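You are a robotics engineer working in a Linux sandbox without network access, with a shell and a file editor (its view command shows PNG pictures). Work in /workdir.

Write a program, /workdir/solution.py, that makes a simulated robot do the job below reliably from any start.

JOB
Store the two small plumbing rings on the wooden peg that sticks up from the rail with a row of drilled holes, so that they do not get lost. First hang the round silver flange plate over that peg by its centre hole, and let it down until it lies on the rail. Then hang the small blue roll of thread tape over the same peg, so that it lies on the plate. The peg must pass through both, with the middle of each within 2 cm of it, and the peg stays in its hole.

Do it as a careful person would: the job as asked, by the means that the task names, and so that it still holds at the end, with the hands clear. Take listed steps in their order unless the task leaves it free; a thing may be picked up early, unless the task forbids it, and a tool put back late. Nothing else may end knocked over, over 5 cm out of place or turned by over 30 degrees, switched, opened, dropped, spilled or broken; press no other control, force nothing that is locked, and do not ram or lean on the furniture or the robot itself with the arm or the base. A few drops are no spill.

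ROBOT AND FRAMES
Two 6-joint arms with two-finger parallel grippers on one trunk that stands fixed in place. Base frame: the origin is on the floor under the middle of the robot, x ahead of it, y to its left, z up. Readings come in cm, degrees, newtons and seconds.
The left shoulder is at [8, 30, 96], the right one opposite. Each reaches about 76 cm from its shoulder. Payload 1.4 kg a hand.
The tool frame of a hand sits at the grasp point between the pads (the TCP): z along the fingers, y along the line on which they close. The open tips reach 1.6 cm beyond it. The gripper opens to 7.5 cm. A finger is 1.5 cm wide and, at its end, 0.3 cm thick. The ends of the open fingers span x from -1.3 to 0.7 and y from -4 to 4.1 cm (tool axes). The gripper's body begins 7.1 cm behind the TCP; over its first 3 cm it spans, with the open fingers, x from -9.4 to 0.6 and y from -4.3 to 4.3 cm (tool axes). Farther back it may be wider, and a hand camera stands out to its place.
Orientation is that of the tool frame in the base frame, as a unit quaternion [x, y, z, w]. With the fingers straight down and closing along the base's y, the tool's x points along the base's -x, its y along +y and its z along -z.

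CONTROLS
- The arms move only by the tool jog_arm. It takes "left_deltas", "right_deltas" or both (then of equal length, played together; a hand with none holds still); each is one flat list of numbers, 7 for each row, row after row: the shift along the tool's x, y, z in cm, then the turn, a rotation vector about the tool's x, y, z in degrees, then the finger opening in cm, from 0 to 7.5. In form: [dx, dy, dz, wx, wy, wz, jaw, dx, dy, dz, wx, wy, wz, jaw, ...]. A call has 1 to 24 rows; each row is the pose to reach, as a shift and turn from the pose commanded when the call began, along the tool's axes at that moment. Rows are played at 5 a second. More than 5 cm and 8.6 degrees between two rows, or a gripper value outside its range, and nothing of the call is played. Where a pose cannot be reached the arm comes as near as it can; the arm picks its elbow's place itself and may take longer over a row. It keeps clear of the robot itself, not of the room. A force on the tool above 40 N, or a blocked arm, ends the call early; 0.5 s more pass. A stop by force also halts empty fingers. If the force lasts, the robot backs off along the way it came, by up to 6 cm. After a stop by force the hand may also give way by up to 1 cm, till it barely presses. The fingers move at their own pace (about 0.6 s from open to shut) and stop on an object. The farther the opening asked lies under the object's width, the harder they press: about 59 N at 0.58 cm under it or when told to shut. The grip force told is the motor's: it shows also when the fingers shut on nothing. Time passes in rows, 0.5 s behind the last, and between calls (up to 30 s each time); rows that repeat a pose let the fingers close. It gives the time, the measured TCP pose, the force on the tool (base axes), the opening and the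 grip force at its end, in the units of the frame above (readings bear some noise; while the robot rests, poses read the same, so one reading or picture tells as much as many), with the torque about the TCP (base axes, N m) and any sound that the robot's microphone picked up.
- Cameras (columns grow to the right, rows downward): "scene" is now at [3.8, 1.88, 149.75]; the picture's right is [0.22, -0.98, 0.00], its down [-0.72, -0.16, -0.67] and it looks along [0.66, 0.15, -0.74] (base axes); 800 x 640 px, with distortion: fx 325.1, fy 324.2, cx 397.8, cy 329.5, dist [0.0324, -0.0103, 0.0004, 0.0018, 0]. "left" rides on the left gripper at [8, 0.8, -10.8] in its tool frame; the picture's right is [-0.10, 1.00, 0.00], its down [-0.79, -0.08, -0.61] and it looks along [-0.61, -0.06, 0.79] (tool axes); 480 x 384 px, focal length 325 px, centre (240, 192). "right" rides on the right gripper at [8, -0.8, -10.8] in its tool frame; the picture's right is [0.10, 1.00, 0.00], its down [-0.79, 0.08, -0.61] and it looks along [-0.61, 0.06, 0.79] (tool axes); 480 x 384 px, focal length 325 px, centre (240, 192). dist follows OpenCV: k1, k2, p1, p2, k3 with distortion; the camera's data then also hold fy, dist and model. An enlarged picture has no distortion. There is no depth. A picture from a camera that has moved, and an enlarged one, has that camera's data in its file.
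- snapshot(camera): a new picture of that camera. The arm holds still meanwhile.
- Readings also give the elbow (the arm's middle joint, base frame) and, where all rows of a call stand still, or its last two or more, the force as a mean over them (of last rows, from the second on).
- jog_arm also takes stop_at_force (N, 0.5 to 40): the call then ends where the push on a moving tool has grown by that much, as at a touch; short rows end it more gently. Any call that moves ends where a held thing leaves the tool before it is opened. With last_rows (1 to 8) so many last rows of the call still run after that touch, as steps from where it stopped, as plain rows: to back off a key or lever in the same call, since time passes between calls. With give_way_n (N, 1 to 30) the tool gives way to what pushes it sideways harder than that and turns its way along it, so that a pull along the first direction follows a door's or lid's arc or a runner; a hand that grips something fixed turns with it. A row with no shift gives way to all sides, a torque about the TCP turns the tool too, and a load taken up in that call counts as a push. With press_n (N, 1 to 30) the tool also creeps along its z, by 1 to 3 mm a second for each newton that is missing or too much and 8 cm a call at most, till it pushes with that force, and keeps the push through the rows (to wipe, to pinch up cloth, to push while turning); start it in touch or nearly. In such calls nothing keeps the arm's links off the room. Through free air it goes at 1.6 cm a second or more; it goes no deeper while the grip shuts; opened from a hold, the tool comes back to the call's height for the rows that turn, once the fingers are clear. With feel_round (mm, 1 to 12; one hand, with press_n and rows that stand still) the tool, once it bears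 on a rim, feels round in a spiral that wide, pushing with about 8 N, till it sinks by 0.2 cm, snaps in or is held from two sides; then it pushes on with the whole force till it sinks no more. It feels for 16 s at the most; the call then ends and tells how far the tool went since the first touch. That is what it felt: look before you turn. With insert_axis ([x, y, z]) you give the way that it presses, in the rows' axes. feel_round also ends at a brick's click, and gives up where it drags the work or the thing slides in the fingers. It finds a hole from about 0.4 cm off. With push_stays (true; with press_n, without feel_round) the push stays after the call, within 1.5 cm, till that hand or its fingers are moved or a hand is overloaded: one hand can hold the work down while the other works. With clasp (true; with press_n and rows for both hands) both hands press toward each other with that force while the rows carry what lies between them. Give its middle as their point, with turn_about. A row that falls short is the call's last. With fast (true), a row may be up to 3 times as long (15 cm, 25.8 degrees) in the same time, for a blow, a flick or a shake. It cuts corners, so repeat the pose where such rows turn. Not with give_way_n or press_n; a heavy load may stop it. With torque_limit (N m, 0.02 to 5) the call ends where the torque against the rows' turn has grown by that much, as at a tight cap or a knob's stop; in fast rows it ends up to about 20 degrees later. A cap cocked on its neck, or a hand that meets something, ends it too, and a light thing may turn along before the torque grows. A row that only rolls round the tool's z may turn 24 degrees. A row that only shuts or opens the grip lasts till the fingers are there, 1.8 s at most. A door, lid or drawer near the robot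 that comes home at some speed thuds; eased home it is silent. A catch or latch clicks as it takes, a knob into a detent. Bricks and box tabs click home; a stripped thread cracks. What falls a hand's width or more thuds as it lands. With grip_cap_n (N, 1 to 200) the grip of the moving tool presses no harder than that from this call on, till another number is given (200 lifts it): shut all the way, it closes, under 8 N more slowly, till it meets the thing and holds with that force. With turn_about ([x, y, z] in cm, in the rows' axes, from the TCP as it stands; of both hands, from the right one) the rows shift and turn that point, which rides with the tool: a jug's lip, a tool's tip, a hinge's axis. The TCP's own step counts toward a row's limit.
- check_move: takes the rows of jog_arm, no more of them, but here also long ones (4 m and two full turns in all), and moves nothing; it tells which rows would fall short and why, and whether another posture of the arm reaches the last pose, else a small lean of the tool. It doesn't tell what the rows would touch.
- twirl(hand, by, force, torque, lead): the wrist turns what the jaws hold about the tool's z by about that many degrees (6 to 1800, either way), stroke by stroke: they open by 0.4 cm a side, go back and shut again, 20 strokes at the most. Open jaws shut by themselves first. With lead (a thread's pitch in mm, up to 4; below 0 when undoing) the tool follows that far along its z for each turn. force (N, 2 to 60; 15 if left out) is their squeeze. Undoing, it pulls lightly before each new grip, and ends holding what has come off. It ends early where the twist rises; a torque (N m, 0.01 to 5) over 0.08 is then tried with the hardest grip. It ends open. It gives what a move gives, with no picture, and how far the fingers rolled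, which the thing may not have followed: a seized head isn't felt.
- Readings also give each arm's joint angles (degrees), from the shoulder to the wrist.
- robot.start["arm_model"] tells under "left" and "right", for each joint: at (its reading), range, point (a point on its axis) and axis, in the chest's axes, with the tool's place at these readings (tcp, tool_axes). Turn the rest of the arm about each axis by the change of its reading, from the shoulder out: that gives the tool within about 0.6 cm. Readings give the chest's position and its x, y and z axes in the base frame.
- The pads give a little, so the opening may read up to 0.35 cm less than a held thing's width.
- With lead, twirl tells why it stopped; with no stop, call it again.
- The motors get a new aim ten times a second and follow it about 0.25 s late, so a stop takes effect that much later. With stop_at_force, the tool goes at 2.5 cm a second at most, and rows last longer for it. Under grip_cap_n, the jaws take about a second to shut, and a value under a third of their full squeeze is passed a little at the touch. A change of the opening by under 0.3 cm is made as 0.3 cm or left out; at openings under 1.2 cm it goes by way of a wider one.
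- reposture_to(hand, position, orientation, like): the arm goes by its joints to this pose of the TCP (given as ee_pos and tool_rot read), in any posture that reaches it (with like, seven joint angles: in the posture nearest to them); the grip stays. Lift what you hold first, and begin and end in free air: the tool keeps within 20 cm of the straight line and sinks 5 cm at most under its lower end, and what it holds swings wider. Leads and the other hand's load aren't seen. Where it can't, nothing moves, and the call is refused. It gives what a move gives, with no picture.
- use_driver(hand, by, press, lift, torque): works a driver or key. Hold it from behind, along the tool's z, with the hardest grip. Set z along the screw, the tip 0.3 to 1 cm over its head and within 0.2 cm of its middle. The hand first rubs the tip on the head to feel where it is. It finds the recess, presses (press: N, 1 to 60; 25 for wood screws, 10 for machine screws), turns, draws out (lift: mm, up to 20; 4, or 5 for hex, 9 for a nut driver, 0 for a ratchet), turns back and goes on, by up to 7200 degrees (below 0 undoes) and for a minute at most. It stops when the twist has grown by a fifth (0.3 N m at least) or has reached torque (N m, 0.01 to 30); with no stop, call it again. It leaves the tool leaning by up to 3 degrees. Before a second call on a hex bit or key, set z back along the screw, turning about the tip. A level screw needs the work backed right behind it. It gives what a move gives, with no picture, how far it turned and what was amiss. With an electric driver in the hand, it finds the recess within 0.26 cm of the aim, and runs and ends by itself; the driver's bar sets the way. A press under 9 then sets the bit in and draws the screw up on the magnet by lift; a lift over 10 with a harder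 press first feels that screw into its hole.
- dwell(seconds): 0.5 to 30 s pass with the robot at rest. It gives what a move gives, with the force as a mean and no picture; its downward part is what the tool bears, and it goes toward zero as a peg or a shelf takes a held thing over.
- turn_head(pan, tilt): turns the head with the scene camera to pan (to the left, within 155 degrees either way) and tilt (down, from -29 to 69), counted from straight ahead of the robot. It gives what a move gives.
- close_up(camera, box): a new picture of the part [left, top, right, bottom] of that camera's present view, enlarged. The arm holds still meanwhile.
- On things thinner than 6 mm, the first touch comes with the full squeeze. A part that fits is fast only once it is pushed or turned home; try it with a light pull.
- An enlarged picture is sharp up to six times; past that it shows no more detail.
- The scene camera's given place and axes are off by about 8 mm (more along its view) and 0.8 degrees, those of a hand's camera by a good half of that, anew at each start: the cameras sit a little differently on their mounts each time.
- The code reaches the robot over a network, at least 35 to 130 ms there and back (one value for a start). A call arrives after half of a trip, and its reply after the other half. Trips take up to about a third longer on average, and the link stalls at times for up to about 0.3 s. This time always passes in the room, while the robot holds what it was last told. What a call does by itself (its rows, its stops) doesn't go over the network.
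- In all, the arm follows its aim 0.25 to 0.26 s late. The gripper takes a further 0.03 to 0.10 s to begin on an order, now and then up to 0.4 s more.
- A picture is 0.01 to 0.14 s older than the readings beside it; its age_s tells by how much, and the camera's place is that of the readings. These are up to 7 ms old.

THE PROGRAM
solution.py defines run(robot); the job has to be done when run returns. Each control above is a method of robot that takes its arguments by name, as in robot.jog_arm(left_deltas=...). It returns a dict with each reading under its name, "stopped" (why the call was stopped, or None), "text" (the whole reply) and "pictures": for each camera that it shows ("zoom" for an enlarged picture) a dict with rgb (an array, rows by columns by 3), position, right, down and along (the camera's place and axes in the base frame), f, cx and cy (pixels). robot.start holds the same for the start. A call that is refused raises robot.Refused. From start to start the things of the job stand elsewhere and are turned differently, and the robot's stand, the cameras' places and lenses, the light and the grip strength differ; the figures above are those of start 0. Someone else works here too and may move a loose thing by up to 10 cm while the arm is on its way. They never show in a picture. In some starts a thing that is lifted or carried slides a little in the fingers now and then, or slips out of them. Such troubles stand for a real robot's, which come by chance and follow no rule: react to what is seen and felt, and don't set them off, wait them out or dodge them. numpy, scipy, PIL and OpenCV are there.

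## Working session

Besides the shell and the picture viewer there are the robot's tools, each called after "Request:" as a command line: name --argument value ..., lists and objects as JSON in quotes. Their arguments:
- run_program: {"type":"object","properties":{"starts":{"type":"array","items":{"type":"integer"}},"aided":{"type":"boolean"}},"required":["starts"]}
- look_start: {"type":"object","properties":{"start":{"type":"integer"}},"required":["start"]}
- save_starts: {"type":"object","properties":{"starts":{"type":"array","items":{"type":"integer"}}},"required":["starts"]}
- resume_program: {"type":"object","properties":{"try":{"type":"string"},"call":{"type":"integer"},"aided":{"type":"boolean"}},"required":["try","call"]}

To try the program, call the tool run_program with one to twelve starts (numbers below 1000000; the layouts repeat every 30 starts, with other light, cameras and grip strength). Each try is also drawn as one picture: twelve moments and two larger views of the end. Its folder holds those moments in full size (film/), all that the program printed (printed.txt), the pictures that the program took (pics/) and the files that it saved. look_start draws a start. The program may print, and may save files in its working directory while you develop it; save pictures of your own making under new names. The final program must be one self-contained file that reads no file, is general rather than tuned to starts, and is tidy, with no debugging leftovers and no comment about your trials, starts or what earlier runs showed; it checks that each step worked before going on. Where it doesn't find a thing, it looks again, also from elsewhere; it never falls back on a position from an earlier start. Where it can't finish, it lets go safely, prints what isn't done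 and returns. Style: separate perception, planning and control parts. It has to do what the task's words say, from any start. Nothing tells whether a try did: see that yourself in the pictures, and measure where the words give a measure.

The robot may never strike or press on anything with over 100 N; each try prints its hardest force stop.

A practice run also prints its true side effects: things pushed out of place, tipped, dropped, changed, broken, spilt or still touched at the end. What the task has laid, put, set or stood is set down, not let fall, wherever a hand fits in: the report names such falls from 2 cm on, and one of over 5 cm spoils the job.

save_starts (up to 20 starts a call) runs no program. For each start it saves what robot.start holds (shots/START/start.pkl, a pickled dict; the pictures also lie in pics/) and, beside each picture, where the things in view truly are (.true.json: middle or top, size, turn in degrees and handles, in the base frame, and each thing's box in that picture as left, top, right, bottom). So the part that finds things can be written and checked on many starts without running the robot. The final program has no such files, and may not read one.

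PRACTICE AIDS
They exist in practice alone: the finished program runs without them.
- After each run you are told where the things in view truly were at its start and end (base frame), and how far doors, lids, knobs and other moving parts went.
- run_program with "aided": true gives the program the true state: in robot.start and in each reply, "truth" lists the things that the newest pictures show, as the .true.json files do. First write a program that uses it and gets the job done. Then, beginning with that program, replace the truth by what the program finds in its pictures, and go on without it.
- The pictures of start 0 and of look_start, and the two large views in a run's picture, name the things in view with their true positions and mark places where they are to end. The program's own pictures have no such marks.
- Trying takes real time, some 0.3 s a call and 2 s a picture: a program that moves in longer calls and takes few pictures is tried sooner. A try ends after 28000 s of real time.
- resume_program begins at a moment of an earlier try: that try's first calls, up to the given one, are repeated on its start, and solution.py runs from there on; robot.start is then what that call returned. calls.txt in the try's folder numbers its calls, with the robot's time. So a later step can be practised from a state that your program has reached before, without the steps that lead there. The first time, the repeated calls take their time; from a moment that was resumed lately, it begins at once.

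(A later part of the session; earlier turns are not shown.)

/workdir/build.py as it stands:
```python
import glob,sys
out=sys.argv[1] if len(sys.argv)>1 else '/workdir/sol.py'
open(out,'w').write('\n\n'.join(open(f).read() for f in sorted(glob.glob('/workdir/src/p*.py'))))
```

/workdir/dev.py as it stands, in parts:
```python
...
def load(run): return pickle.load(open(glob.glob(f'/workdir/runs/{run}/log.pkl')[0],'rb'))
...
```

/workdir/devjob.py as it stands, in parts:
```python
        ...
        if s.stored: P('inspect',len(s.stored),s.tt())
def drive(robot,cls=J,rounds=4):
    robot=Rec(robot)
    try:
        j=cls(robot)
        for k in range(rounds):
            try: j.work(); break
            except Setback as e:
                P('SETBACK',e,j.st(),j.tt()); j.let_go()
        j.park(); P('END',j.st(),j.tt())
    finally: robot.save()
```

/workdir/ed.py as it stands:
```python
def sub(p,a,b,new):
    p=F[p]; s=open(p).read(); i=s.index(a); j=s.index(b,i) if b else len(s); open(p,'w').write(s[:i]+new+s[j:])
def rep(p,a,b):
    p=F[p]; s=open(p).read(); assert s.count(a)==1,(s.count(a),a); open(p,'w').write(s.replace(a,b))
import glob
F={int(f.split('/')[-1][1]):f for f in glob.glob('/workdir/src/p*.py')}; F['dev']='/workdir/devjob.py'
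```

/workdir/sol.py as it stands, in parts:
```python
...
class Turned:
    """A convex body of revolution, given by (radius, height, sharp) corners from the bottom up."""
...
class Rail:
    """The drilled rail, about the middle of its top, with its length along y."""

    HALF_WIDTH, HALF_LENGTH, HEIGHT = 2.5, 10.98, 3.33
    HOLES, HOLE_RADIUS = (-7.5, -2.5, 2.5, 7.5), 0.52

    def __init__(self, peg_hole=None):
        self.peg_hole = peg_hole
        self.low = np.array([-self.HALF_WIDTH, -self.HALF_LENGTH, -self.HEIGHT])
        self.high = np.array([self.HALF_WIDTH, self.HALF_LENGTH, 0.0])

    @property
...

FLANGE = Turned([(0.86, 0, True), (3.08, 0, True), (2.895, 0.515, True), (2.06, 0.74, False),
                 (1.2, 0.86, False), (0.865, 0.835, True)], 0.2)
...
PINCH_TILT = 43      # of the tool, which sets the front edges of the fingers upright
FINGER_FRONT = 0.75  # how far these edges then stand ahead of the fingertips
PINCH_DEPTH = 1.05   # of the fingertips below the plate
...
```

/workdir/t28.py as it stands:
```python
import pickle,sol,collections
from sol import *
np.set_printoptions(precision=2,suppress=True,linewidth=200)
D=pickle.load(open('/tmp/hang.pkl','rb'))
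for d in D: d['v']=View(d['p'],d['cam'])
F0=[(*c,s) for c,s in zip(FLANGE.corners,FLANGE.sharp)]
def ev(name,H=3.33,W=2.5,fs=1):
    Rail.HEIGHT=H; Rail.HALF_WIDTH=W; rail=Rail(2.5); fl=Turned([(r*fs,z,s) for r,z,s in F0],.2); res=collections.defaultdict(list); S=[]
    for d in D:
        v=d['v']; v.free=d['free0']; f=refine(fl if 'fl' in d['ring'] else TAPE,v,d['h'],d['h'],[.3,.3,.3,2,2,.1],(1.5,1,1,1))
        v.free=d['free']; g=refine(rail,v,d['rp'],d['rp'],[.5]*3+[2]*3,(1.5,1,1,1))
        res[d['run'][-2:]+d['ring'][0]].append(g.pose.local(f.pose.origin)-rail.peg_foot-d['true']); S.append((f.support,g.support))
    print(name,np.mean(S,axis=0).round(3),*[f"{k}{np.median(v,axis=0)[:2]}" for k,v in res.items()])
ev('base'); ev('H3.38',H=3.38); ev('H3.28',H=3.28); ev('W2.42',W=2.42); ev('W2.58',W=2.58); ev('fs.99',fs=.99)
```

```bash
cd /workdir; python - <<'EOF'
import json
for t in json.load(open('shots/3/pics/000_scene.true.json'))['things']:
    if t['name'] in('pipe flange','thread tape','dowelled rail','joining peg'): print(t['name'],t['size'])
EOF
cat >> t28.py <<'EOF'
ev('fs.985 W2.53',fs=.985,W=2.53); ev('fs.975',fs=.975)
EOF
python t28.py | tail -2
```

```text
pipe flange [6.2, 6.2, 0.9]
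thread tape [5.4, 5.4, 1.5]
joining peg [1.0, 1.0, 5.0]
dowelled rail [22.0, 5.0, 3.4]
fs.985 W2.53 [0.73 0.72] t0f[-0.01 -0.04] t0r[-0.02 -0.03] 45f[ 0.28 -0.07] 45r[ 0.16 -0.06] 34f[ 0.15 -0.13] 34r[0.08 0.02] 31f[0.07 0.  ]
fs.975 [0.73 0.72] t0f[-0.08 -0.03] t0r[ 0.01 -0.03] 45f[ 0.19 -0.04] 45r[ 0.18 -0.06] 34f[ 0.09 -0.1 ] 34r[0.11 0.02] 31f[-0.02  0.02]
```

```bash
cd /workdir
python - <<'EOF'
from ed import *
sub(2,'FLANGE = ','TAPE = ','''FLANGE = Turned([(0.86, 0, True), (3.05, 0, True), (2.865, 0.51, True), (2.04, 0.735, False),
                 (1.19, 0.855, False), (0.86, 0.83, True)], 0.2)
''')
rep(2,"= 2.5, 10.98, 3.33","= 2.52, 10.98, 3.33")
rep(5,"FINGER_FRONT = 0.75","FINGER_FRONT = 0.65")
rep('dev',"rounds=4","rounds=6")
EOF
python build.py
```

```text
(no output)
```

Request:
run_program --starts '[39,31,48]' --aided true

```text
start 39: the program ran to its end; ended at 318 s after 161 calls; force stops 1, the hardest at 40 N; side effects: glue bottle was pushed out of place; picture: runs/031_start39/film.png
truly, at the start (base frame, cm): pipe flange middle [55.0, -5.0, 90.5], turned 0.0 degrees; fitter's bench top top [93.0, -5.0, 90.0], turned 90.0 degrees; thread tape middle [51.2, 5.9, 90.7], turned -130.0 degrees; shelf pin middle [55.0, -30.0, 90.8], turned 178.0 degrees; sanding disc middle [55.5, 22.0, 90.1], turned 0.0 degrees; wood glue bottle middle [58.0, 37.0, 98.4], turned 60.0 degrees; shelf pin middle [59.3, -22.4, 90.8], turned -163.0 degrees; hardware tray middle [61.0, -35.0, 91.5], turned 90.0 degrees; cup hinge middle [62.5, -27.3, 91.1], turned -177.0 degrees; cup hinge middle [62.4, -35.4, 91.1], turned -171.0 degrees; cabinet knob middle [56.7, -46.8, 91.7], turned 70.0 degrees; shelf pin middle [63.3, -22.5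, 90.8], turned -171.0 degrees; sanding disc middle [58.0, 51.0, 90.1], turned 0.0 degrees; shelf pin middle [66.7, -22.4, 90.8], turned -165.0 degrees; joining peg middle [65.0, 13.5, 93.7], turned 0.0 degrees; dowelled rail middle [65.0, 11.0, 91.7], turned 90.0 degrees
truly, at the end (base frame, cm): fitter's bench top top [93.0, -5.0, 90.0], turned 90.0 degrees; thread tape middle [51.2, 5.9, 90.7], turned -130.0 degrees; wood glue bottle middle [55.0, 36.1, 98.4], turned 152.0 degrees; shelf pin middle [55.0, -30.0, 90.8], turned 178.0 degrees; sanding disc middle [55.5, 22.0, 90.1], turned 0.0 degrees; shelf pin middle [59.3, -22.4, 90.8], turned -163.0 degrees; cabinet knob middle [57.3, -42.0, 91.7], turned 65.0 degrees; hardware tray middle [61.0, -35.0, 91.5], turned 90.0 degrees; cup hinge middle [62.5, -27.3, 91.1], turned -177.0 degrees; cup hinge middle [62.4, -35.4, 91.1], turned -171.0 degrees; shelf pin middle [63.3, -22.5, 90.8], turned -171.0 degrees; cabinet knob middle [56.7, -46.8, 91.7], turned 70.0 degrees; cabinet knob middle [61.8, -42.4, 91.7], turned 93.0 degrees; sanding disc middle [58.0, 51.0, 90.1], turned 0.0 degrees; shelf pin middle [66.7, -22.4, 90.8], turned -165.0 degrees; joining peg middle [65.0, 13.5, 93.7], turned 0.0 degrees
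truly, parts that move: hinge stile screw slides from 0 (shut) to 14 (open) mm: 0 at the start, 0 to 0 on the way, 0 at the end; digital level button slides from 0 (shut) to 4 (open) mm: -0 at the start, -0 to -0 on the way, -0 at the end; drill chuck turns from 0 (shut) to 360 (open) degrees: 0 at the start, 0 to 0 on the way, 0 at the end

start 31: the program ran to its end; ended at 245 s after 152 calls; force stops 0; side effects: none; picture: runs/031_start31/film.png
truly, at the start (base frame, cm): pipe flange middle [60.0, 5.0, 90.5], turned 0.0 degrees; fitter's bench top top [98.0, 5.0, 90.0], turned 90.0 degrees; thread tape middle [57.2, 12.4, 90.7], turned -89.0 degrees; sanding disc middle [60.5, 32.0, 90.1], turned 0.0 degrees; shelf pin middle [60.0, -20.0, 90.8], turned 178.0 degrees; cabinet knob middle [62.3, -32.0, 91.7], turned 65.0 degrees; hardware tray middle [66.0, -25.0, 91.5], turned 90.0 degrees; cabinet knob middle [66.8, -32.4, 91.7], turned 93.0 degrees; cup hinge middle [67.4, -25.4, 91.1], turned -171.0 degrees; shelf pin middle [64.3, -12.4, 90.8], turned -163.0 degrees; wood glue bottle middle [63.0, 47.0, 98.4], turned 60.0 degrees; cup hinge middle [67.5, -17.3, 91.1], turned -177.0 degrees; cabinet knob middle [70.8, -32.3, 91.7], turned 95.0 degrees; joining peg middle [70.0, 23.5, 93.7], turned 0.0 degrees; dowelled rail middle [70.0, 21.0, 91.7], turned 90.0 degrees; cabinet knob middle [71.2, -36.8, 91.7], turned 110.0 degrees
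truly, at the end (base frame, cm): pipe flange middle [70.3, 23.4, 93.8], turned -5.0 degrees; fitter's bench top top [98.0, 5.0, 90.0], turned 90.0 degrees; thread tape middle [70.0, 23.5, 95.0], turned -77.0 degrees; sanding disc middle [60.5, 32.0, 90.1], turned 0.0 degrees; shelf pin middle [60.0, -20.0, 90.8], turned 178.0 degrees; cabinet knob middle [62.3, -32.0, 91.7], turned 65.0 degrees; hardware tray middle [66.0, -25.0, 91.5], turned 90.0 degrees; cabinet knob middle [66.8, -32.4, 91.7], turned 93.0 degrees; cup hinge middle [67.4, -25.4, 91.1], turned -171.0 degrees; joining peg middle [70.0, 23.5, 93.7], turned 0.0 degrees; shelf pin middle [64.3, -12.4, 90.8], turned -163.0 degrees; dowelled rail middle [70.0, 21.0, 91.7], turned 90.0 degrees; cup hinge middle [67.5, -17.3, 91.1], turned -177.0 degrees; cabinet knob middle [70.8, -32.3, 91.7], turned 95.0 degrees; cabinet knob middle [71.2, -36.8, 91.7], turned 110.0 degrees; shelf pin middle [68.3, -12.5, 90.8], turned -171.0 degrees
truly, parts that move: hinge stile screw slides from 0 (shut) to 14 (open) mm: 0 at the start, 0 to 0 on the way, 0 at the end

start 48: the program ran to its end; ended at 187 s after 121 calls; force stops 0; side effects: none; picture: runs/031_start48/film.png
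truly, at the start (base frame, cm): pipe flange middle [60.0, -5.0, 90.5], turned 0.0 degrees; fitter's bench top top [98.0, -5.0, 90.0], turned 90.0 degrees; thread tape middle [58.7, 5.6, 90.7], turned 44.0 degrees; shelf pin middle [60.0, -30.0, 90.8], turned 178.0 degrees; sanding disc middle [60.5, 22.0, 90.1], turned 0.0 degrees; wood glue bottle middle [63.0, 37.0, 98.4], turned 60.0 degrees; shelf pin middle [64.3, -22.4, 90.8], turned -163.0 degrees; hardware tray middle [66.0, -35.0, 91.5], turned 90.0 degrees; cup hinge middle [67.5, -27.3, 91.1], turned -177.0 degrees; cup hinge middle [67.4, -35.4, 91.1], turned -171.0 degrees; shelf pin middle [68.3, -22.5, 90.8], turned -171.0 degrees; shelf pin middle [71.7, -22.4, 90.8], turned -165.0 degrees; cabinet knob middle [70.8, -42.3, 91.7], turned 95.0 degrees; joining peg middle [70.0, 13.5, 93.7], turned 0.0 degrees; dowelled rail middle [70.0, 11.0, 91.7], turned 90.0 degrees; cabinet knob middle [71.2, -46.8, 91.7], turned 110.0 degrees
truly, at the end (base frame, cm): pipe flange middle [69.7, 13.6, 93.8], turned -15.0 degrees; fitter's bench top top [98.0, -5.0, 90.0], turned 90.0 degrees; thread tape middle [70.0, 13.6, 95.0], turned 55.0 degrees; shelf pin middle [60.0, -30.0, 90.8], turned 178.0 degrees; wood glue bottle middle [63.0, 37.0, 98.4], turned 60.0 degrees; sanding disc middle [60.5, 22.0, 90.1], turned 0.0 degrees; shelf pin middle [64.3, -22.4, 90.8], turned -163.0 degrees; hardware tray middle [66.0, -35.0, 91.5], turned 90.0 degrees; cup hinge middle [67.5, -27.3, 91.1], turned -177.0 degrees; cup hinge middle [67.4, -35.4, 91.1], turned -171.0 degrees; shelf pin middle [68.3, -22.5, 90.8], turned -171.0 degrees; sanding disc middle [63.0, 51.0, 90.1], turned 0.0 degrees; joining peg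 middle [70.0, 13.5, 93.7], turned 0.0 degrees; shelf pin middle [71.7, -22.4, 90.8], turned -165.0 degrees; cabinet knob middle [70.8, -42.3, 91.7], turned 95.0 degrees; dowelled rail middle [70.0, 11.0, 91.7], turned 90.0 degrees
truly, parts that move: hinge stile screw slides from 0 (shut) to 14 (open) mm: 0 at the start, 0 to 0 on the way, 0 at the end
```

```bash
cd /workdir; for d in runs/031*; do echo $d; cat $d/dbg.txt | grep -v "  pull\|  pinch" | cut -c1-150; done
```

```text
runs/031_start31
survey [(array([59.7,  4.9, 89.8]), 0, 7.3), (array([57.2, 12.4, 89.6]), 0, 4.8)] [60.0, 5.0, 90.5] [57.2, 12.4, 90.7]
 down flan 1 [ 1.01 -0.42  4.94] l t18 tr[44. -0.] op3.01 0.1N el45
SETBACK there is no way to the flange plate l t18 tr[44. -0.] op3.01 0.1N el45 [60.0, 5.0, 90.5] [57.2, 12.4, 90.7]
survey [(array([59.7,  5. , 89.8]), 0, 7.5), (array([57.3, 12.4, 89.6]), 0, 4.8)] [60.0, 5.0, 90.5] [57.2, 12.4, 90.7]
 down flan 1 [ 0.68 -0.37  2.62] l t40 tr[42.  0.] op2.98 0.1N el46
SETBACK there is no way to the flange plate l t40 tr[42.  0.] op2.98 0.1N el46 [60.0, 5.0, 90.5] [57.2, 12.4, 90.7]
survey [(array([59.7,  4.9, 89.9]), 0, 7.3), (array([57.3, 12.4, 89.6]), 0, 4.8)] [60.0, 5.0, 90.5] [57.2, 12.4, 90.7]
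 down flan 1 [ 0.91 -0.48  3.79] l t62 tr[43. -0.] op3.01 0.0N el45
SETBACK there is no way to the flange plate l t62 tr[43. -0.] op3.01 0.0N el45 [60.0, 5.0, 90.5] [57.2, 12.4, 90.7]
survey [(array([59.7,  4.9, 89.8]), 0, 7.4), (array([57.3, 12.4, 89.6]), 0, 4.9)] [60.0, 5.0, 90.5] [57.2, 12.4, 90.7]
 down flan 1 [ 0.71 -0.23  2.65] l t86 tr[42.  0.] op2.94 0.1N el45
SETBACK there is no way to the flange plate l t86 tr[42.  0.] op2.94 0.1N el45 [60.0, 5.0, 90.5] [57.2, 12.4, 90.7]
survey [(array([59.7,  4.9, 89.8]), 0, 7.4), (array([57.3, 12.4, 89.5]), 0, 4.8)] [60.0, 5.0, 90.5] [57.2, 12.4, 90.7]
 down flan 4 [-0.13 -0.12  1.58] l t117 tr[38. -0.] op0.0 0.1N el44
 press [ 0.07 -0.09  0.3 ] [5.1, -3.1, 4.9]
 down flan 3 [3.83 0.06 1.53] l t139 tr[41. -1.] op3.01 0.0N el44
 press [3.95 0.09 0.23] [5.8, -3.6, 6.7]
   inset 4.47 true 4.4 head -0.5
   inset 2.95 true 2.8 head 0.0
   inset 2.15 true 2.0 head 0.0
   inset 1.60 true 1.5 head 0.5
   inset 0.99 true 1.0 head 0.5
   inset 0.75 true 0.8 head 0.5
pinched [-1.29 -0.02 -0.84] l t177 tr[42.  0.] op5.95 17.0N el65 [57.5, 5.7, 94.2]1 [57.2, 12.4, 90.7]
  both [-6.28  0.91  3.97] true [-6.4   0.9   3.97] 9 lean 8 l t182 tr[50.  1.] op5.95 16.8N el77
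  both [-0.17 -0.01  5.33] true [-0.2   0.    5.37] 9 lean 9 l t186 tr[51.  1.] op5.95 16.7N el43
  both [-0.01 -0.01  4.27] true [-0.1   0.    4.27] 8 lean 8 l t189 tr[50.  2.] op5.95 17.3N el42
  both [-0.05 -0.1   2.14] true [-0.1  -0.1   2.17] 8 lean 7 l t191 tr[49.  1.] op5.95 16.2N el48
  both [ 0.22 -0.11  1.26] true [ 0.2  -0.1   1.27] 9 lean 9 l t193 tr[50.  1.] op5.98 17.0N el53
inspect 1 [70.3, 23.4, 93.9] [57.2, 12.4, 90.7]
 down roll 4 [ 0.06 -0.03  0.47] l t214 tr[50.  0.] op6.88 0.1N el96
  both [-7.37  0.36  5.57] true [-7.5   0.3   5.45] 5 lean 4 l t223 tr[55.  0.] op5.18 18.2N el79
  both [ 0.01 -0.14  5.41] true [-0.1  -0.1   5.35] 3 lean 3 l t227 tr[53.  0.] op5.18 17.9N el35
  both [-0.02 -0.04  4.14] true [-0.2   0.    4.15] 1 lean 1 l t230 tr[52.  0.] op5.18 17.9N el35
  both [-0.08 -0.02  1.79] true [-0.2   0.    1.75] 0 lean 1 l t232 tr[51.  0.] op5.18 18.1N el41
  both [ 0.23 -0.03  0.75] true [0.   0.   0.95] 3 lean 1 l t234 tr[53.  0.] op5.18 18.1N el51
inspect 2 [70.3, 23.4, 93.8] [70.0, 23.5, 95.0]
END l t245 tr[25. -0.] op6.91 0.1N el90 [70.3, 23.4, 93.8] [70.0, 23.5, 95.0]
runs/031_start39
survey [(array([54.4, -5.4, 91. ]), 0, 7.2), (array([50.9,  5.5, 90.7]), 0, 3.6)] [55.0, -5.0, 90.5] [51.2, 5.9, 90.7]
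 down flan 3 [ 4.   -0.04  1.72] l t23 tr[45. -0.] op3.09 0.0N el38
 press [3.82 0.02 0.17] [4.8, -3.7, 6.4]
   inset 3.43 true 3.3 head 0.5
   inset 2.64 true 2.4 head 0.0
   inset 2.09 true 1.9 head 0.5
   inset 1.39 true 1.2 head 0.5
   inset 0.99 true 0.7 head 0.0
SETBACK the flange plate is not where it was l t46 tr[42.  0.] op7.5 0.0N el84 [19.6, -8.2, 5.1] [51.2, 5.9, 90.7]
survey [(array([51. ,  5.6, 90.5]), 0, 3.9)] - [51.2, 5.9, 90.7]
 down flan 1 [-3.15 -1.62  4.41] r t98 tr[36. 25.] op0.0 9.4N el87
SETBACK the flange plate is not where it was r t98 tr[36. 25.] op0.0 9.4N el87 - [51.2, 5.9, 90.7]
survey [(array([51. ,  5.6, 90.5]), 0, 3.8)] - [51.2, 5.9, 90.7]
 down flan 1 [ 4.98  0.16 11.17] l t150 tr[49.  1.] op3.11 0.1N el62
SETBACK the flange plate is not where it was l t150 tr[49.  1.] op3.11 0.1N el62 - [51.2, 5.9, 90.7]
survey [(array([51. ,  5.6, 90.5]), 0, 3.8)] - [51.2, 5.9, 90.7]
 down flan 1 [ 5.06 -0.16  9.3 ] l t200 tr[45.  1.] op3.11 0.8N el62
SETBACK the flange plate is not where it was l t200 tr[45.  1.] op3.11 0.8N el62 - [51.2, 5.9, 90.7]
survey [(array([51. ,  5.6, 90.5]), 0, 3.8)] - [51.2, 5.9, 90.7]
 down flan 1 [-4.45 -0.23  3.9 ] r t255 tr[36.  7.] op0.0 10.3N el72
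SETBACK the flange plate is not where it was r t255 tr[36.  7.] op0.0 10.3N el72 - [51.2, 5.9, 90.7]
survey [(array([51. ,  5.6, 90.5]), 0, 3.8)] - [51.2, 5.9, 90.7]
 down flan 1 [-3.52 -1.57  4.23] r t312 tr[36. 26.] op0.0 9.9N el88
SETBACK the flange plate is not where it was r t312 tr[36. 26.] op0.0 9.9N el88 - [51.2, 5.9, 90.7]
END r t318 tr[24.  1.] op7.47 0.1N el93 - [51.2, 5.9, 90.7]
runs/031_start48
survey [(array([59.7, -5.5, 91.3]), 0, 7.0), (array([58.7,  5.1, 90.9]), 0, 6.1)] [60.0, -5.0, 90.5] [58.7, 5.6, 90.7]
 down flan 4 [-0.18 -0.01  0.4 ] l t30 tr[46. -0.] op0.0 6.5N el44
 press [0.   0.   0.23] [4.8, -3.5, 2.1]
 down flan 4 [3.83 0.03 1.37] l t55 tr[45.  0.] op2.99 0.1N el43
 press [3.92 0.05 0.27] [-3.4, 1.6, 2.8]
   inset 3.47 true 3.4 head 0.5
   inset 3.19 true 3.1 head 1.0
   inset 2.42 true 2.3 head 1.0
   inset 1.90 true 1.9 head 1.0
   inset 1.34 true 1.3 head 1.5
   inset 0.86 true 0.9 head 2.0
   inset 0.66 true 0.7 head 1.5
pinched [-1.01 -0.07 -1.11] l t103 tr[43. -0.] op5.98 18.9N el53 [57.3, -0.3, 94.4]2 [58.7, 5.6, 90.7]
  both [-6.65  1.62  3.89] true [-6.8   1.7   3.87] 9 lean 8 l t107 tr[50. -1.] op5.98 19.0N el77
  both [-0.01  0.28  5.4 ] true [-0.2   0.4   5.37] 10 lean 9 l t111 tr[51.  1.] op5.98 18.4N el40
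  both [0.03 0.13 4.68] true [-0.2   0.2   4.67] 9 lean 8 l t113 tr[50.  1.] op5.98 18.7N el38
  both [-0.21 -0.02  1.55] true [-0.3   0.    1.57] 7 lean 6 l t115 tr[48.  1.] op5.98 18.7N el43
SETBACK the flange plate does not lie in its place l t122 tr[47.  0.] op7.47 0.1N el62 [69.7, 13.6, 93.8] [58.7, 5.6, 90.7]
inspect 1 [69.7, 13.6, 93.8] [58.7, 5.6, 90.7]
survey [(array([70. , 13.1, 94.1]), 0, 17.7), (array([58.6,  5.1, 91. ]), 0, 6.1)] [69.7, 13.6, 93.8] [58.7, 5.6, 90.7]
 down roll 5 [-0.01  0.13  0.22] l t154 tr[50.  0.] op6.76 0.0N el86
  both [-7.22  1.36  3.65] true [-7.3   1.4   3.55] 3 lean 2 l t164 tr[53. -0.] op5.22 20.0N el78
  both [-0.16 -0.08  5.54] true [-0.2   0.    5.45] 5 lean 5 l t168 tr[55.  0.] op5.22 19.1N el41
  both [-0.06 -0.09  4.37] true [-0.2  -0.1   4.35] 4 lean 4 l t170 tr[54.  0.] op5.22 19.6N el42
  both [-0.05  0.02  2.38] true [-0.1   0.1   2.35] 3 lean 3 l t173 tr[53.  0.] op5.22 19.3N el45
  both [-0.18 -0.    1.04] true [-0.1   0.1   0.95] 3 lean 3 l t175 tr[54.  0.] op5.22 18.5N el52
inspect 2 [69.7, 13.6, 93.8] [70.0, 13.6, 95.0]
END l t187 tr[25.  0.] op6.9 0.1N el96 [69.7, 13.6, 93.8] [70.0, 13.6, 95.0]
```

```bash
cd /workdir; ls; wc -l src/*; cat src/p0_head.py src/p1*.py
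```

```text
__pycache__
build.py
dbg.txt
dev.py
devfit.py
devjob.py
devrun.py
ed.py
exp_carry.py
exp_edge.py
exp_grip.py
full_dev.py
lib.py
list.py
m1.py
mont.py
pics
runs
sheet.py
shots
sol.py
solution.py
src
src_pedestal
start0
t1.py
t10.py
t11.py
t12.py
t13.py
t14.py
t15.py
t16.py
t17.py
t18.py
t19.py
t2.py
t20.py
t21.py
t22.py
t23.py
t24.py
t25.py
t26.py
t27.py
t28.py
t3.py
t4.py
t5.py
t6.py
t7.py
t8.py
t9.py
    4 src/p0_head.py
   69 src/p1_geometry.py
  115 src/p2_shapes.py
  199 src/p3_fit.py
  166 src/p4_find.py
  249 src/p5_plan.py
  160 src/p6_arm.py
  431 src/p7_job.py
 1393 total
import cv2
import numpy as np
from scipy.spatial.transform import Rotation
from scipy.stats import qmc
# --------------------------------------------------------------------------
# Geometry
# --------------------------------------------------------------------------

UP = np.array([0.0, 0.0, 1.0])


def unit(vectors):
    return vectors / np.maximum(np.linalg.norm(vectors, axis=-1, keepdims=True), 1e-9)


def turn(rotation_vector):
    """Rotation matrix of a rotation vector given in degrees."""
    return Rotation.from_rotvec(rotation_vector, degrees=True).as_matrix()


def turn_vector(matrix):
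    return Rotation.from_matrix(matrix).as_rotvec(degrees=True)


def turn_onto(source, target):
    """The smallest rotation that takes one unit vector onto another."""
    axis = np.cross(source, target)
    return turn(unit(axis) * np.degrees(np.arctan2(np.linalg.norm(axis), source @ target)))


class Pose:
    """A frame: its origin, and its axes as the columns of a matrix."""

    def __init__(self, origin, axes=None):
        self.origin = np.array(origin, float)
        self.axes = np.eye(3) if axes is None else np.array(axes, float)

    def __matmul__(self, other):
        return Pose(self.place(other.origin), self.axes @ other.axes)

    def place(self, points):
        return np.asarray(points) @ self.axes.T + self.origin

    def local(self, points):
        return (np.asarray(points) - self.origin) @ self.axes

    def inverse(self):
        return Pose(self.local(np.zeros(3)), self.axes.T)

    def shifted(self, shift):
        return Pose(self.origin + shift, self.axes)

    def moved(self, step):
        """The frame after a shift (cm) and a turn about its origin (degrees)."""
        return Pose(self.origin + step[:3], turn(step[3:]) @ self.axes)

    def step_to(self, other):
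        return np.r_[other.origin - self.origin, turn_vector(other.axes @ self.axes.T)]

    @property
    def lean(self):
        """Angle between the frame's z axis and the vertical."""
        return np.degrees(np.arccos(np.clip(self.axes[2, 2], -1, 1)))


def subdivide(start, poses, shift, angle):
    """A way from `start` through poses, in steps of at most that many cm and degrees."""
    way = []
    for last, pose in zip([start, *poses], poses):
        step = last.step_to(pose)
        count = int(np.ceil(max(np.linalg.norm(step[:3]) / shift, np.linalg.norm(step[3:]) / angle, 1)))
        way += [last.moved(step * (k + 1) / count) for k in range(count)]
    return way
```

```bash
cd /workdir; cat src/p2*.py src/p3*.py
```

```text
# --------------------------------------------------------------------------
# Perception: shapes, each of which tells the edges that it shows to an eye
# --------------------------------------------------------------------------

def line_edge(start, end, spacing):
    start, end = np.array(start, float), np.array(end, float)
    count = max(2, round(np.linalg.norm(end - start) / spacing))
    shares = (np.arange(count)[:, None] + 0.5) / count
    return start + shares * (end - start), np.tile(unit(end - start), (count, 1))


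def circle_edge(centre, radius, count):
    angles = np.arange(count) * 2 * np.pi / count
    outward = np.column_stack([np.cos(angles), np.sin(angles), np.zeros(count)])
    return np.asarray(centre) + radius * outward, np.cross(UP, outward)


class Turned:
    """A convex body of revolution, given by (radius, height, sharp) corners from the bottom up."""

    def __init__(self, corners, spacing):
        self.corners = np.array([corner[:2] for corner in corners], float)
        self.sharp = [corner[2] for corner in corners]
        self.spacing = spacing
        self.radius, self.height = self.corners.max(axis=0)
        self.normals = unit(np.diff(self.corners, axis=0)[:, ::-1] * [1, -1])

    def edges(self, eye):
        return self._circles(eye) + self._flanks(eye)

    def _circles(self, eye):
        found = []
        for index, (radius, height) in enumerate(self.corners):
            count = max(20, round(2 * np.pi * radius / self.spacing))
            points, tangents = circle_edge(height * UP, radius, count)
            sight = unit(eye - points)
            sight = np.column_stack([np.sum(sight * np.cross(tangents, UP), axis=1), sight[:, 2]])
            facing = sight @ self.normals[max(index - 1, 0):index + 1].T > 0
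            shown = facing.any(axis=1) & (self.sharp[index] | ~facing.all(axis=1))
            found.append((points, tangents, shown))
        return found

    def _flanks(self, eye):
        found = []
        for low, high, normal in zip(self.corners, self.corners[1:], self.normals):
            if normal[0] < 0.05:
                continue
            cosine = (normal @ low - normal[1] * eye[2]) / (normal[0] * np.hypot(*eye[:2]) + 1e-9)
            for side in (-1, 1):
                angle = np.arctan2(eye[1], eye[0]) + side * np.arccos(np.clip(cosine, -1, 1))
                ends = [(r * np.cos(angle), r * np.sin(angle), z) for r, z in (low, high)]
                points, tangents = line_edge(*ends, self.spacing / 2)
                found.append((points, tangents, np.full(len(points), abs(cosine) < 1)))
        return found

    def corner_points(self):
        return np.vstack([circle_edge(z * UP, r, 16)[0] for r, z in self.corners])


class Rail:
    """The drilled rail, about the middle of its top, with its length along y."""

    HALF_WIDTH, HALF_LENGTH, HEIGHT = 2.52, 10.98, 3.33
    HOLES, HOLE_RADIUS = (-7.5, -2.5, 2.5, 7.5), 0.52

    def __init__(self, peg_hole=None):
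        self.peg_hole = peg_hole
        self.low = np.array([-self.HALF_WIDTH, -self.HALF_LENGTH, -self.HEIGHT])
        self.high = np.array([self.HALF_WIDTH, self.HALF_LENGTH, 0.0])

    @property
    def peg_foot(self):
        return np.array([0.0, self.peg_hole, 0.0])

    def edges(self, eye):
        found = []
        for axis in range(3):
            others = [k for k in range(3) if k != axis]
            for sides in ((0, 0), (0, 1), (1, 0), (1, 1)):
                start, end, shown = self.low.copy(), self.high.copy(), False
                for k, side in zip(others, sides):
                    start[k] = end[k] = (self.low, self.high)[side][k]
                    shown |= eye[k] > self.high[k] if side else eye[k] < self.low[k]
                points, tangents = line_edge(start, end, 0.4 if axis == 1 else 0.25)
                found.append((points, tangents, np.full(len(points), shown)))
        for hole in self.HOLES:
            points, tangents = circle_edge([0, hole, 0], self.HOLE_RADIUS, 24)
            found.append((points, tangents, np.full(len(points), hole != self.peg_hole)))
        if self.peg_hole is not None:
            found += [(points + self.peg_foot, *rest) for points, *rest in PEG.edges(eye - self.peg_foot)]
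        return found

    def corner_points(self):
        return np.array(np.meshgrid(*zip(self.low, self.high))).reshape(3, -1).T


class Fingers:
    """The outline that the two fingers show to the hand's camera, in the tool's frame."""

    OUTLINE = np.array([(0.59, 2.06, -4.32), (0.60, 0.73, -1.17), (0.65, 0.22, 1.48), (0.50, 0.01, 1.60),
                        (-0.51, 0.00, 1.58), (-1.78, 0.00, 0.19), (-4.48, 0.17, -2.87)])

    def __init__(self, opening):
        self.outlines = [(self.OUTLINE + [0, opening / 2, 0]) * [1, side, 1] for side in (-1, 1)]

    def edges(self, eye):
        lines = [line_edge(a, b, 0.15) for outline in self.outlines for a, b in zip(outline, outline[1:])]
        return [(points, tangents, np.ones(len(points), bool)) for points, tangents in lines]


FLANGE = Turned([(0.86, 0, True), (3.05, 0, True), (2.865, 0.51, True), (2.04, 0.735, False),
                 (1.19, 0.855, False), (0.86, 0.83, True)], 0.2)
TAPE = Turned([(1.08, 0, True), (1.23, 0, True), (2.69, 0, True), (2.69, 1.5, True),
               (1.23, 1.5, True), (1.08, 1.5, True)], 0.2)
PEG = Turned([(0.48, 0, True), (0.48, 2.7, True), (0.395, 2.82, True), (0, 2.82, False)], 0.2)
# --------------------------------------------------------------------------
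# Perception: finding a shape in a picture by its edges
# --------------------------------------------------------------------------

class View:
    """An undistorted picture and the pose of its camera (x right, y down, z ahead)."""

    WEAK_EDGE = 0.02

    def __init__(self, picture, camera):
        self.rgb, self.camera = picture["rgb"], camera
        self.focal = picture["f"]
        self.centre = np.array([picture["cx"], picture["cy"]], float) - 0.5
        self.size = np.array(self.rgb.shape[1::-1])
        self.free = np.ones(self.rgb.shape[:2], np.uint8)
        self.gradient = self._gradient(self.rgb.astype(np.float32), 1.0)
        self.log_grey = np.log(cv2.GaussianBlur(self.rgb.astype(np.float32).mean(axis=2), (0, 0), 0.8) + 15)

    @staticmethod
    def _gradient(image, blur):
        image = cv2.GaussianBlur(image, (0, 0), blur)
        level = cv2.GaussianBlur(image.mean(axis=2), (0, 0), 3 * blur)[..., None] + 40
        return [cv2.Sobel(image, cv2.CV_32F, *order, scale=1 / 8) / level for order in ((1, 0), (0, 1))]

    def project(self, points):
        local = self.camera.local(points)
        return self.centre + self.focal * local[..., :2] / np.maximum(local[..., 2:], 0.1)

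    def ray(self, pixels):
        """Directions through pixels, scaled to a depth of one."""
        flat = (np.asarray(pixels) - self.centre) / self.focal
        return np.concatenate([flat, np.ones_like(flat[..., :1])], axis=-1) @ self.camera.axes.T

    def depth(self, points):
        return self.camera.local(points)[..., 2]

    def from_above(self, middle, half_size, pixels_per_cm):
        """The picture as the same camera would take it looking straight down, round a point."""
        camera = Pose(self.camera.origin, [[0, -1, 0], [-1, 0, 0], [0, 0, -1]])
        offset, size = camera.local(middle), (2 * pixels_per_cm * np.array(half_size[::-1])).astype(int)
        cx, cy = size / 2 - pixels_per_cm * offset[:2]
        picture = {"rgb": np.zeros((size[1], size[0], 3), np.uint8), "f": pixels_per_cm * offset[2], "cx": cx, "cy": cy}
        cells = np.dstack(np.meshgrid(np.arange(size[0]), np.arange(size[1])))
        source = self.project(camera.origin + 100 * View(picture, camera).ray(cells)).astype(np.float32)
        picture["rgb"] = cv2.remap(self.rgb, source, None, cv2.INTER_LINEAR, borderMode=cv2.BORDER_REPLICATE)
        view = View(picture, camera)
        view.free = cv2.remap(self.free, source, None, cv2.INTER_NEAREST)
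        return view

    def colours(self, points):
        columns, rows = np.clip(self.project(points), 0, self.size - 1).round().astype(int).T
        return self.rgb[rows, columns].astype(float)

    def brightness(self, pixels):
        """The logarithm of the picture's brightness, between its pixels too."""
        return cv2.remap(self.log_grey, pixels.astype(np.float32), None, cv2.INTER_LINEAR)

    def cover(self, points, margin=3):
        """Leave out the part of the picture that the hull of these points hides."""
        hull = cv2.convexHull(np.clip(self.project(points), -5000, 5000).round().astype(np.int32))
        cv2.fillConvexPoly(self.free, hull, 0)
        cv2.polylines(self.free, [hull], True, 0, 2 * margin)

    def shows(self, pixels):
        inside = np.all((pixels >= 2) & (pixels <= self.size - 3), axis=-1)
        cells = np.clip(pixels, 0, self.size - 1).round().astype(int)
        return inside & (self.free[cells[..., 1], cells[..., 0]] > 0)

    def trace(self, shape, pose):
        """The shape's edge points, with their pixels and their normals in the picture."""
        parts = shape.edges(pose.local(self.camera.origin))
        points, tangents, shown = (np.concatenate(column) for column in zip(*parts))
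        points, tangents = pose.place(points[shown]), tangents[shown] @ pose.axes.T
        pixels = self.project(points)
        normals = unit(self.project(points + 0.01 * tangents) - pixels)[:, ::-1] * [1, -1]
        return points, pixels, normals

    def edges_across(self, pixels, normals, reach):
        """Offsets and strengths (0 to 1) of the edges that lie across each normal."""
        steps = np.arange(-reach - 1, reach + 2, dtype=float)
        grid = (pixels[:, None] + steps[:, None] * normals[:, None]).astype(np.float32)
        gx, gy = (cv2.remap(g, grid, None, cv2.INTER_LINEAR) for g in self.gradient)
        nx, ny = normals[:, 0, None, None], normals[:, 1, None, None]
        across = np.linalg.norm(gx * nx + gy * ny, axis=2)
        along = np.linalg.norm(gy * nx - gx * ny, axis=2)[:, 1:-1]
        before, here, after = across[:, :-2], across[:, 1:-1], across[:, 2:]
        peak = (here >= before) & (here > after)
        offsets = steps[1:-1] + peak * 0.5 * (after - before) / np.maximum(2 * here - before - after, 1e-9)
        strength = np.maximum(here - along, 0) ** 2 * peak
        return offsets, strength / (strength + self.WEAK_EDGE ** 2)

    def direction_field(self, shrink):
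        """A small picture of the edges, as doubled-angle vectors of saturated length."""
        small = cv2.resize(self.rgb.astype(np.float32), None, fx=1 / shrink, fy=1 / shrink,
                           interpolation=cv2.INTER_AREA)
        gx, gy = self._gradient(small, 0.7)
        field = np.dstack([np.sum(gx * gx - gy * gy, axis=2), np.sum(2 * gx * gy, axis=2)])
        field /= np.linalg.norm(field, axis=2, keepdims=True) + (3 * self.WEAK_EDGE) ** 2
        field *= cv2.resize(self.free, field.shape[1::-1], interpolation=cv2.INTER_NEAREST)[..., None]
        return cv2.GaussianBlur(field, (0, 0), 0.7)


class Fit:
    """A pose of a shape, and the share of its edges that the pictures bear out."""

    def __init__(self, pose, support, points):
        self.pose, self.support, self.points = pose, support, points

    @property
    def is_sound(self):
        return self.support > 0.5 and self.points > 50

    def merit(self):
        return self.support * self.points / (self.points + 40)


def refine(shape, view, pose, expected, spread, blurs=(3, 2, 1.5, 1, 1)):
    """Pull a pose onto the picture's edges; `spread` is how far it may lie from `expected`."""
    stiffness = np.diag(1.0 / np.asarray(spread, float) ** 2)
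    for blur in blurs:
        points, pixels, normals = view.trace(shape, pose)
        seen = view.shows(pixels) & (view.depth(points) > 3)
        if seen.sum() < 12:
            return Fit(pose, 0.0, 0)
        points, pixels, normals = points[seen], pixels[seen], normals[seen]
        pull = np.column_stack([normals * view.focal, -np.sum(normals * (pixels - view.centre), axis=1)])
        pull = (pull / view.depth(points)[:, None]) @ view.camera.axes.T
        slopes = np.hstack([pull, np.radians(np.cross(points - pose.origin, pull))])
        offsets, strengths = view.edges_across(pixels, normals, int(3 * blur) + 1)
        step, away = np.zeros(6), expected.step_to(pose)
        for _ in range(5):
            match = strengths * np.exp(-0.5 * ((offsets - (slopes @ step)[:, None]) / blur) ** 2)
            mass = match.sum(axis=1)
            target = np.sum(match * offsets, axis=1) / (mass + 1e-9)
            weighted = slopes.T * (mass / (mass + 0.3) / (2 * blur) ** 2)
            step = np.linalg.solve(weighted @ slopes + stiffness, weighted @ target - stiffness @ away)
        pose = pose.moved(step)
    return Fit(pose, match.max(axis=1).mean(), len(points))


def sweep(shape, view, guesses, reach, shrink):
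    """Slide each guess across the picture by up to `reach` cm; give the placings, best first."""
    field = view.direction_field(shrink)
    placings = []
    for guess in guesses:
        _, pixels, normals = view.trace(shape, guess)
        depth, anchor = view.depth(guess.origin), view.project(guess.origin)
        span = int(np.ceil(reach * view.focal / depth / shrink))
        cells = ((pixels + 0.5) / shrink - 0.5).round().astype(int)
        useful = np.all((cells > -span) & (cells < view.size / shrink + span), axis=1)
        if useful.sum() < 12:
            continue
        cells, normals = cells[useful], normals[useful]
        doubled = np.column_stack([normals[:, 0] ** 2 - normals[:, 1] ** 2, 2 * normals.prod(axis=1)])
        low, high = cells.min(axis=0), cells.max(axis=0) + 1
        stencil = np.zeros((*(high - low)[::-1], 2), np.float32)
        rarity = 1.3 - doubled @ doubled.mean(axis=0)
        stencil[cells[:, 1] - low[1], cells[:, 0] - low[0]] = doubled * rarity[:, None]
        window = cv2.warpAffine(field, np.float32([[1, 0, span - low[0]], [0, 1, span - low[1]]]),
                                tuple(int(n) for n in high - low + 2 * span), flags=cv2.INTER_NEAREST)
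        scores = cv2.matchTemplate(window, stencil, cv2.TM_CCORR) / np.linalg.norm(stencil, axis=2).sum()
        for _ in range(2):
            _, score, _, best = cv2.minMaxLoc(scores)
            cv2.circle(scores, best, 4, -1, -1)
            pixel = anchor + (np.array(best) - span) * shrink
            placings.append((score, Pose(view.camera.origin + depth * view.ray(pixel), guess.axes)))
    return [pose for _, pose in sorted(placings, key=lambda placing: -placing[0])]


def distinct(view, poses, apart, count):
    """The first poses of a list, but no more than three on the same spot of the picture."""
    chosen, pixels = [], []
    for pose in poses:
        pixel = view.project(pose.origin)
        if sum(np.linalg.norm(other - pixel) < apart for other in pixels) < 3:
            chosen.append(pose)
            pixels.append(pixel)
            if len(chosen) == count:
                break
    return chosen


def locate(shape, view, expected, spread, is_good, grain=0.14, guesses=100, finalists=10):
    """The pose of the best good fit within about twice `spread` (3 shifts, 3 turns) of the expected; or None."""
    spread = np.asarray(spread, float)
    sight = unit(expected.origin - view.camera.origin)
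    samples = 4 * qmc.Halton(4, scramble=False).random(guesses + 1)[1:] - 2
    poses = [expected.moved(np.r_[sight * np.linalg.norm(sight * spread[:3]) * sample[0], sample[1:] * spread[3:]])
             for sample in samples]
    shrink = max(1, round(grain * view.focal / max(view.depth(expected.origin), 5)))
    starts = distinct(view, sweep(shape, view, poses, 2.2 * spread[:3].max(), shrink), 3 * shrink, finalists)
    blurs = np.geomspace(max(shrink, 2), 1, 7)

    def best_of(fits):
        return max(fits, key=lambda fit: (is_good(fit), fit.merit()))

    best = best_of([refine(shape, view, start, expected, spread, blurs) for start in [expected] + starts])
    best = best_of([best] + [refine(shape, view, best.pose, expected, spread, blurs[skip:]) for skip in (0, 3)])
    return best.pose if is_good(best) else None
```

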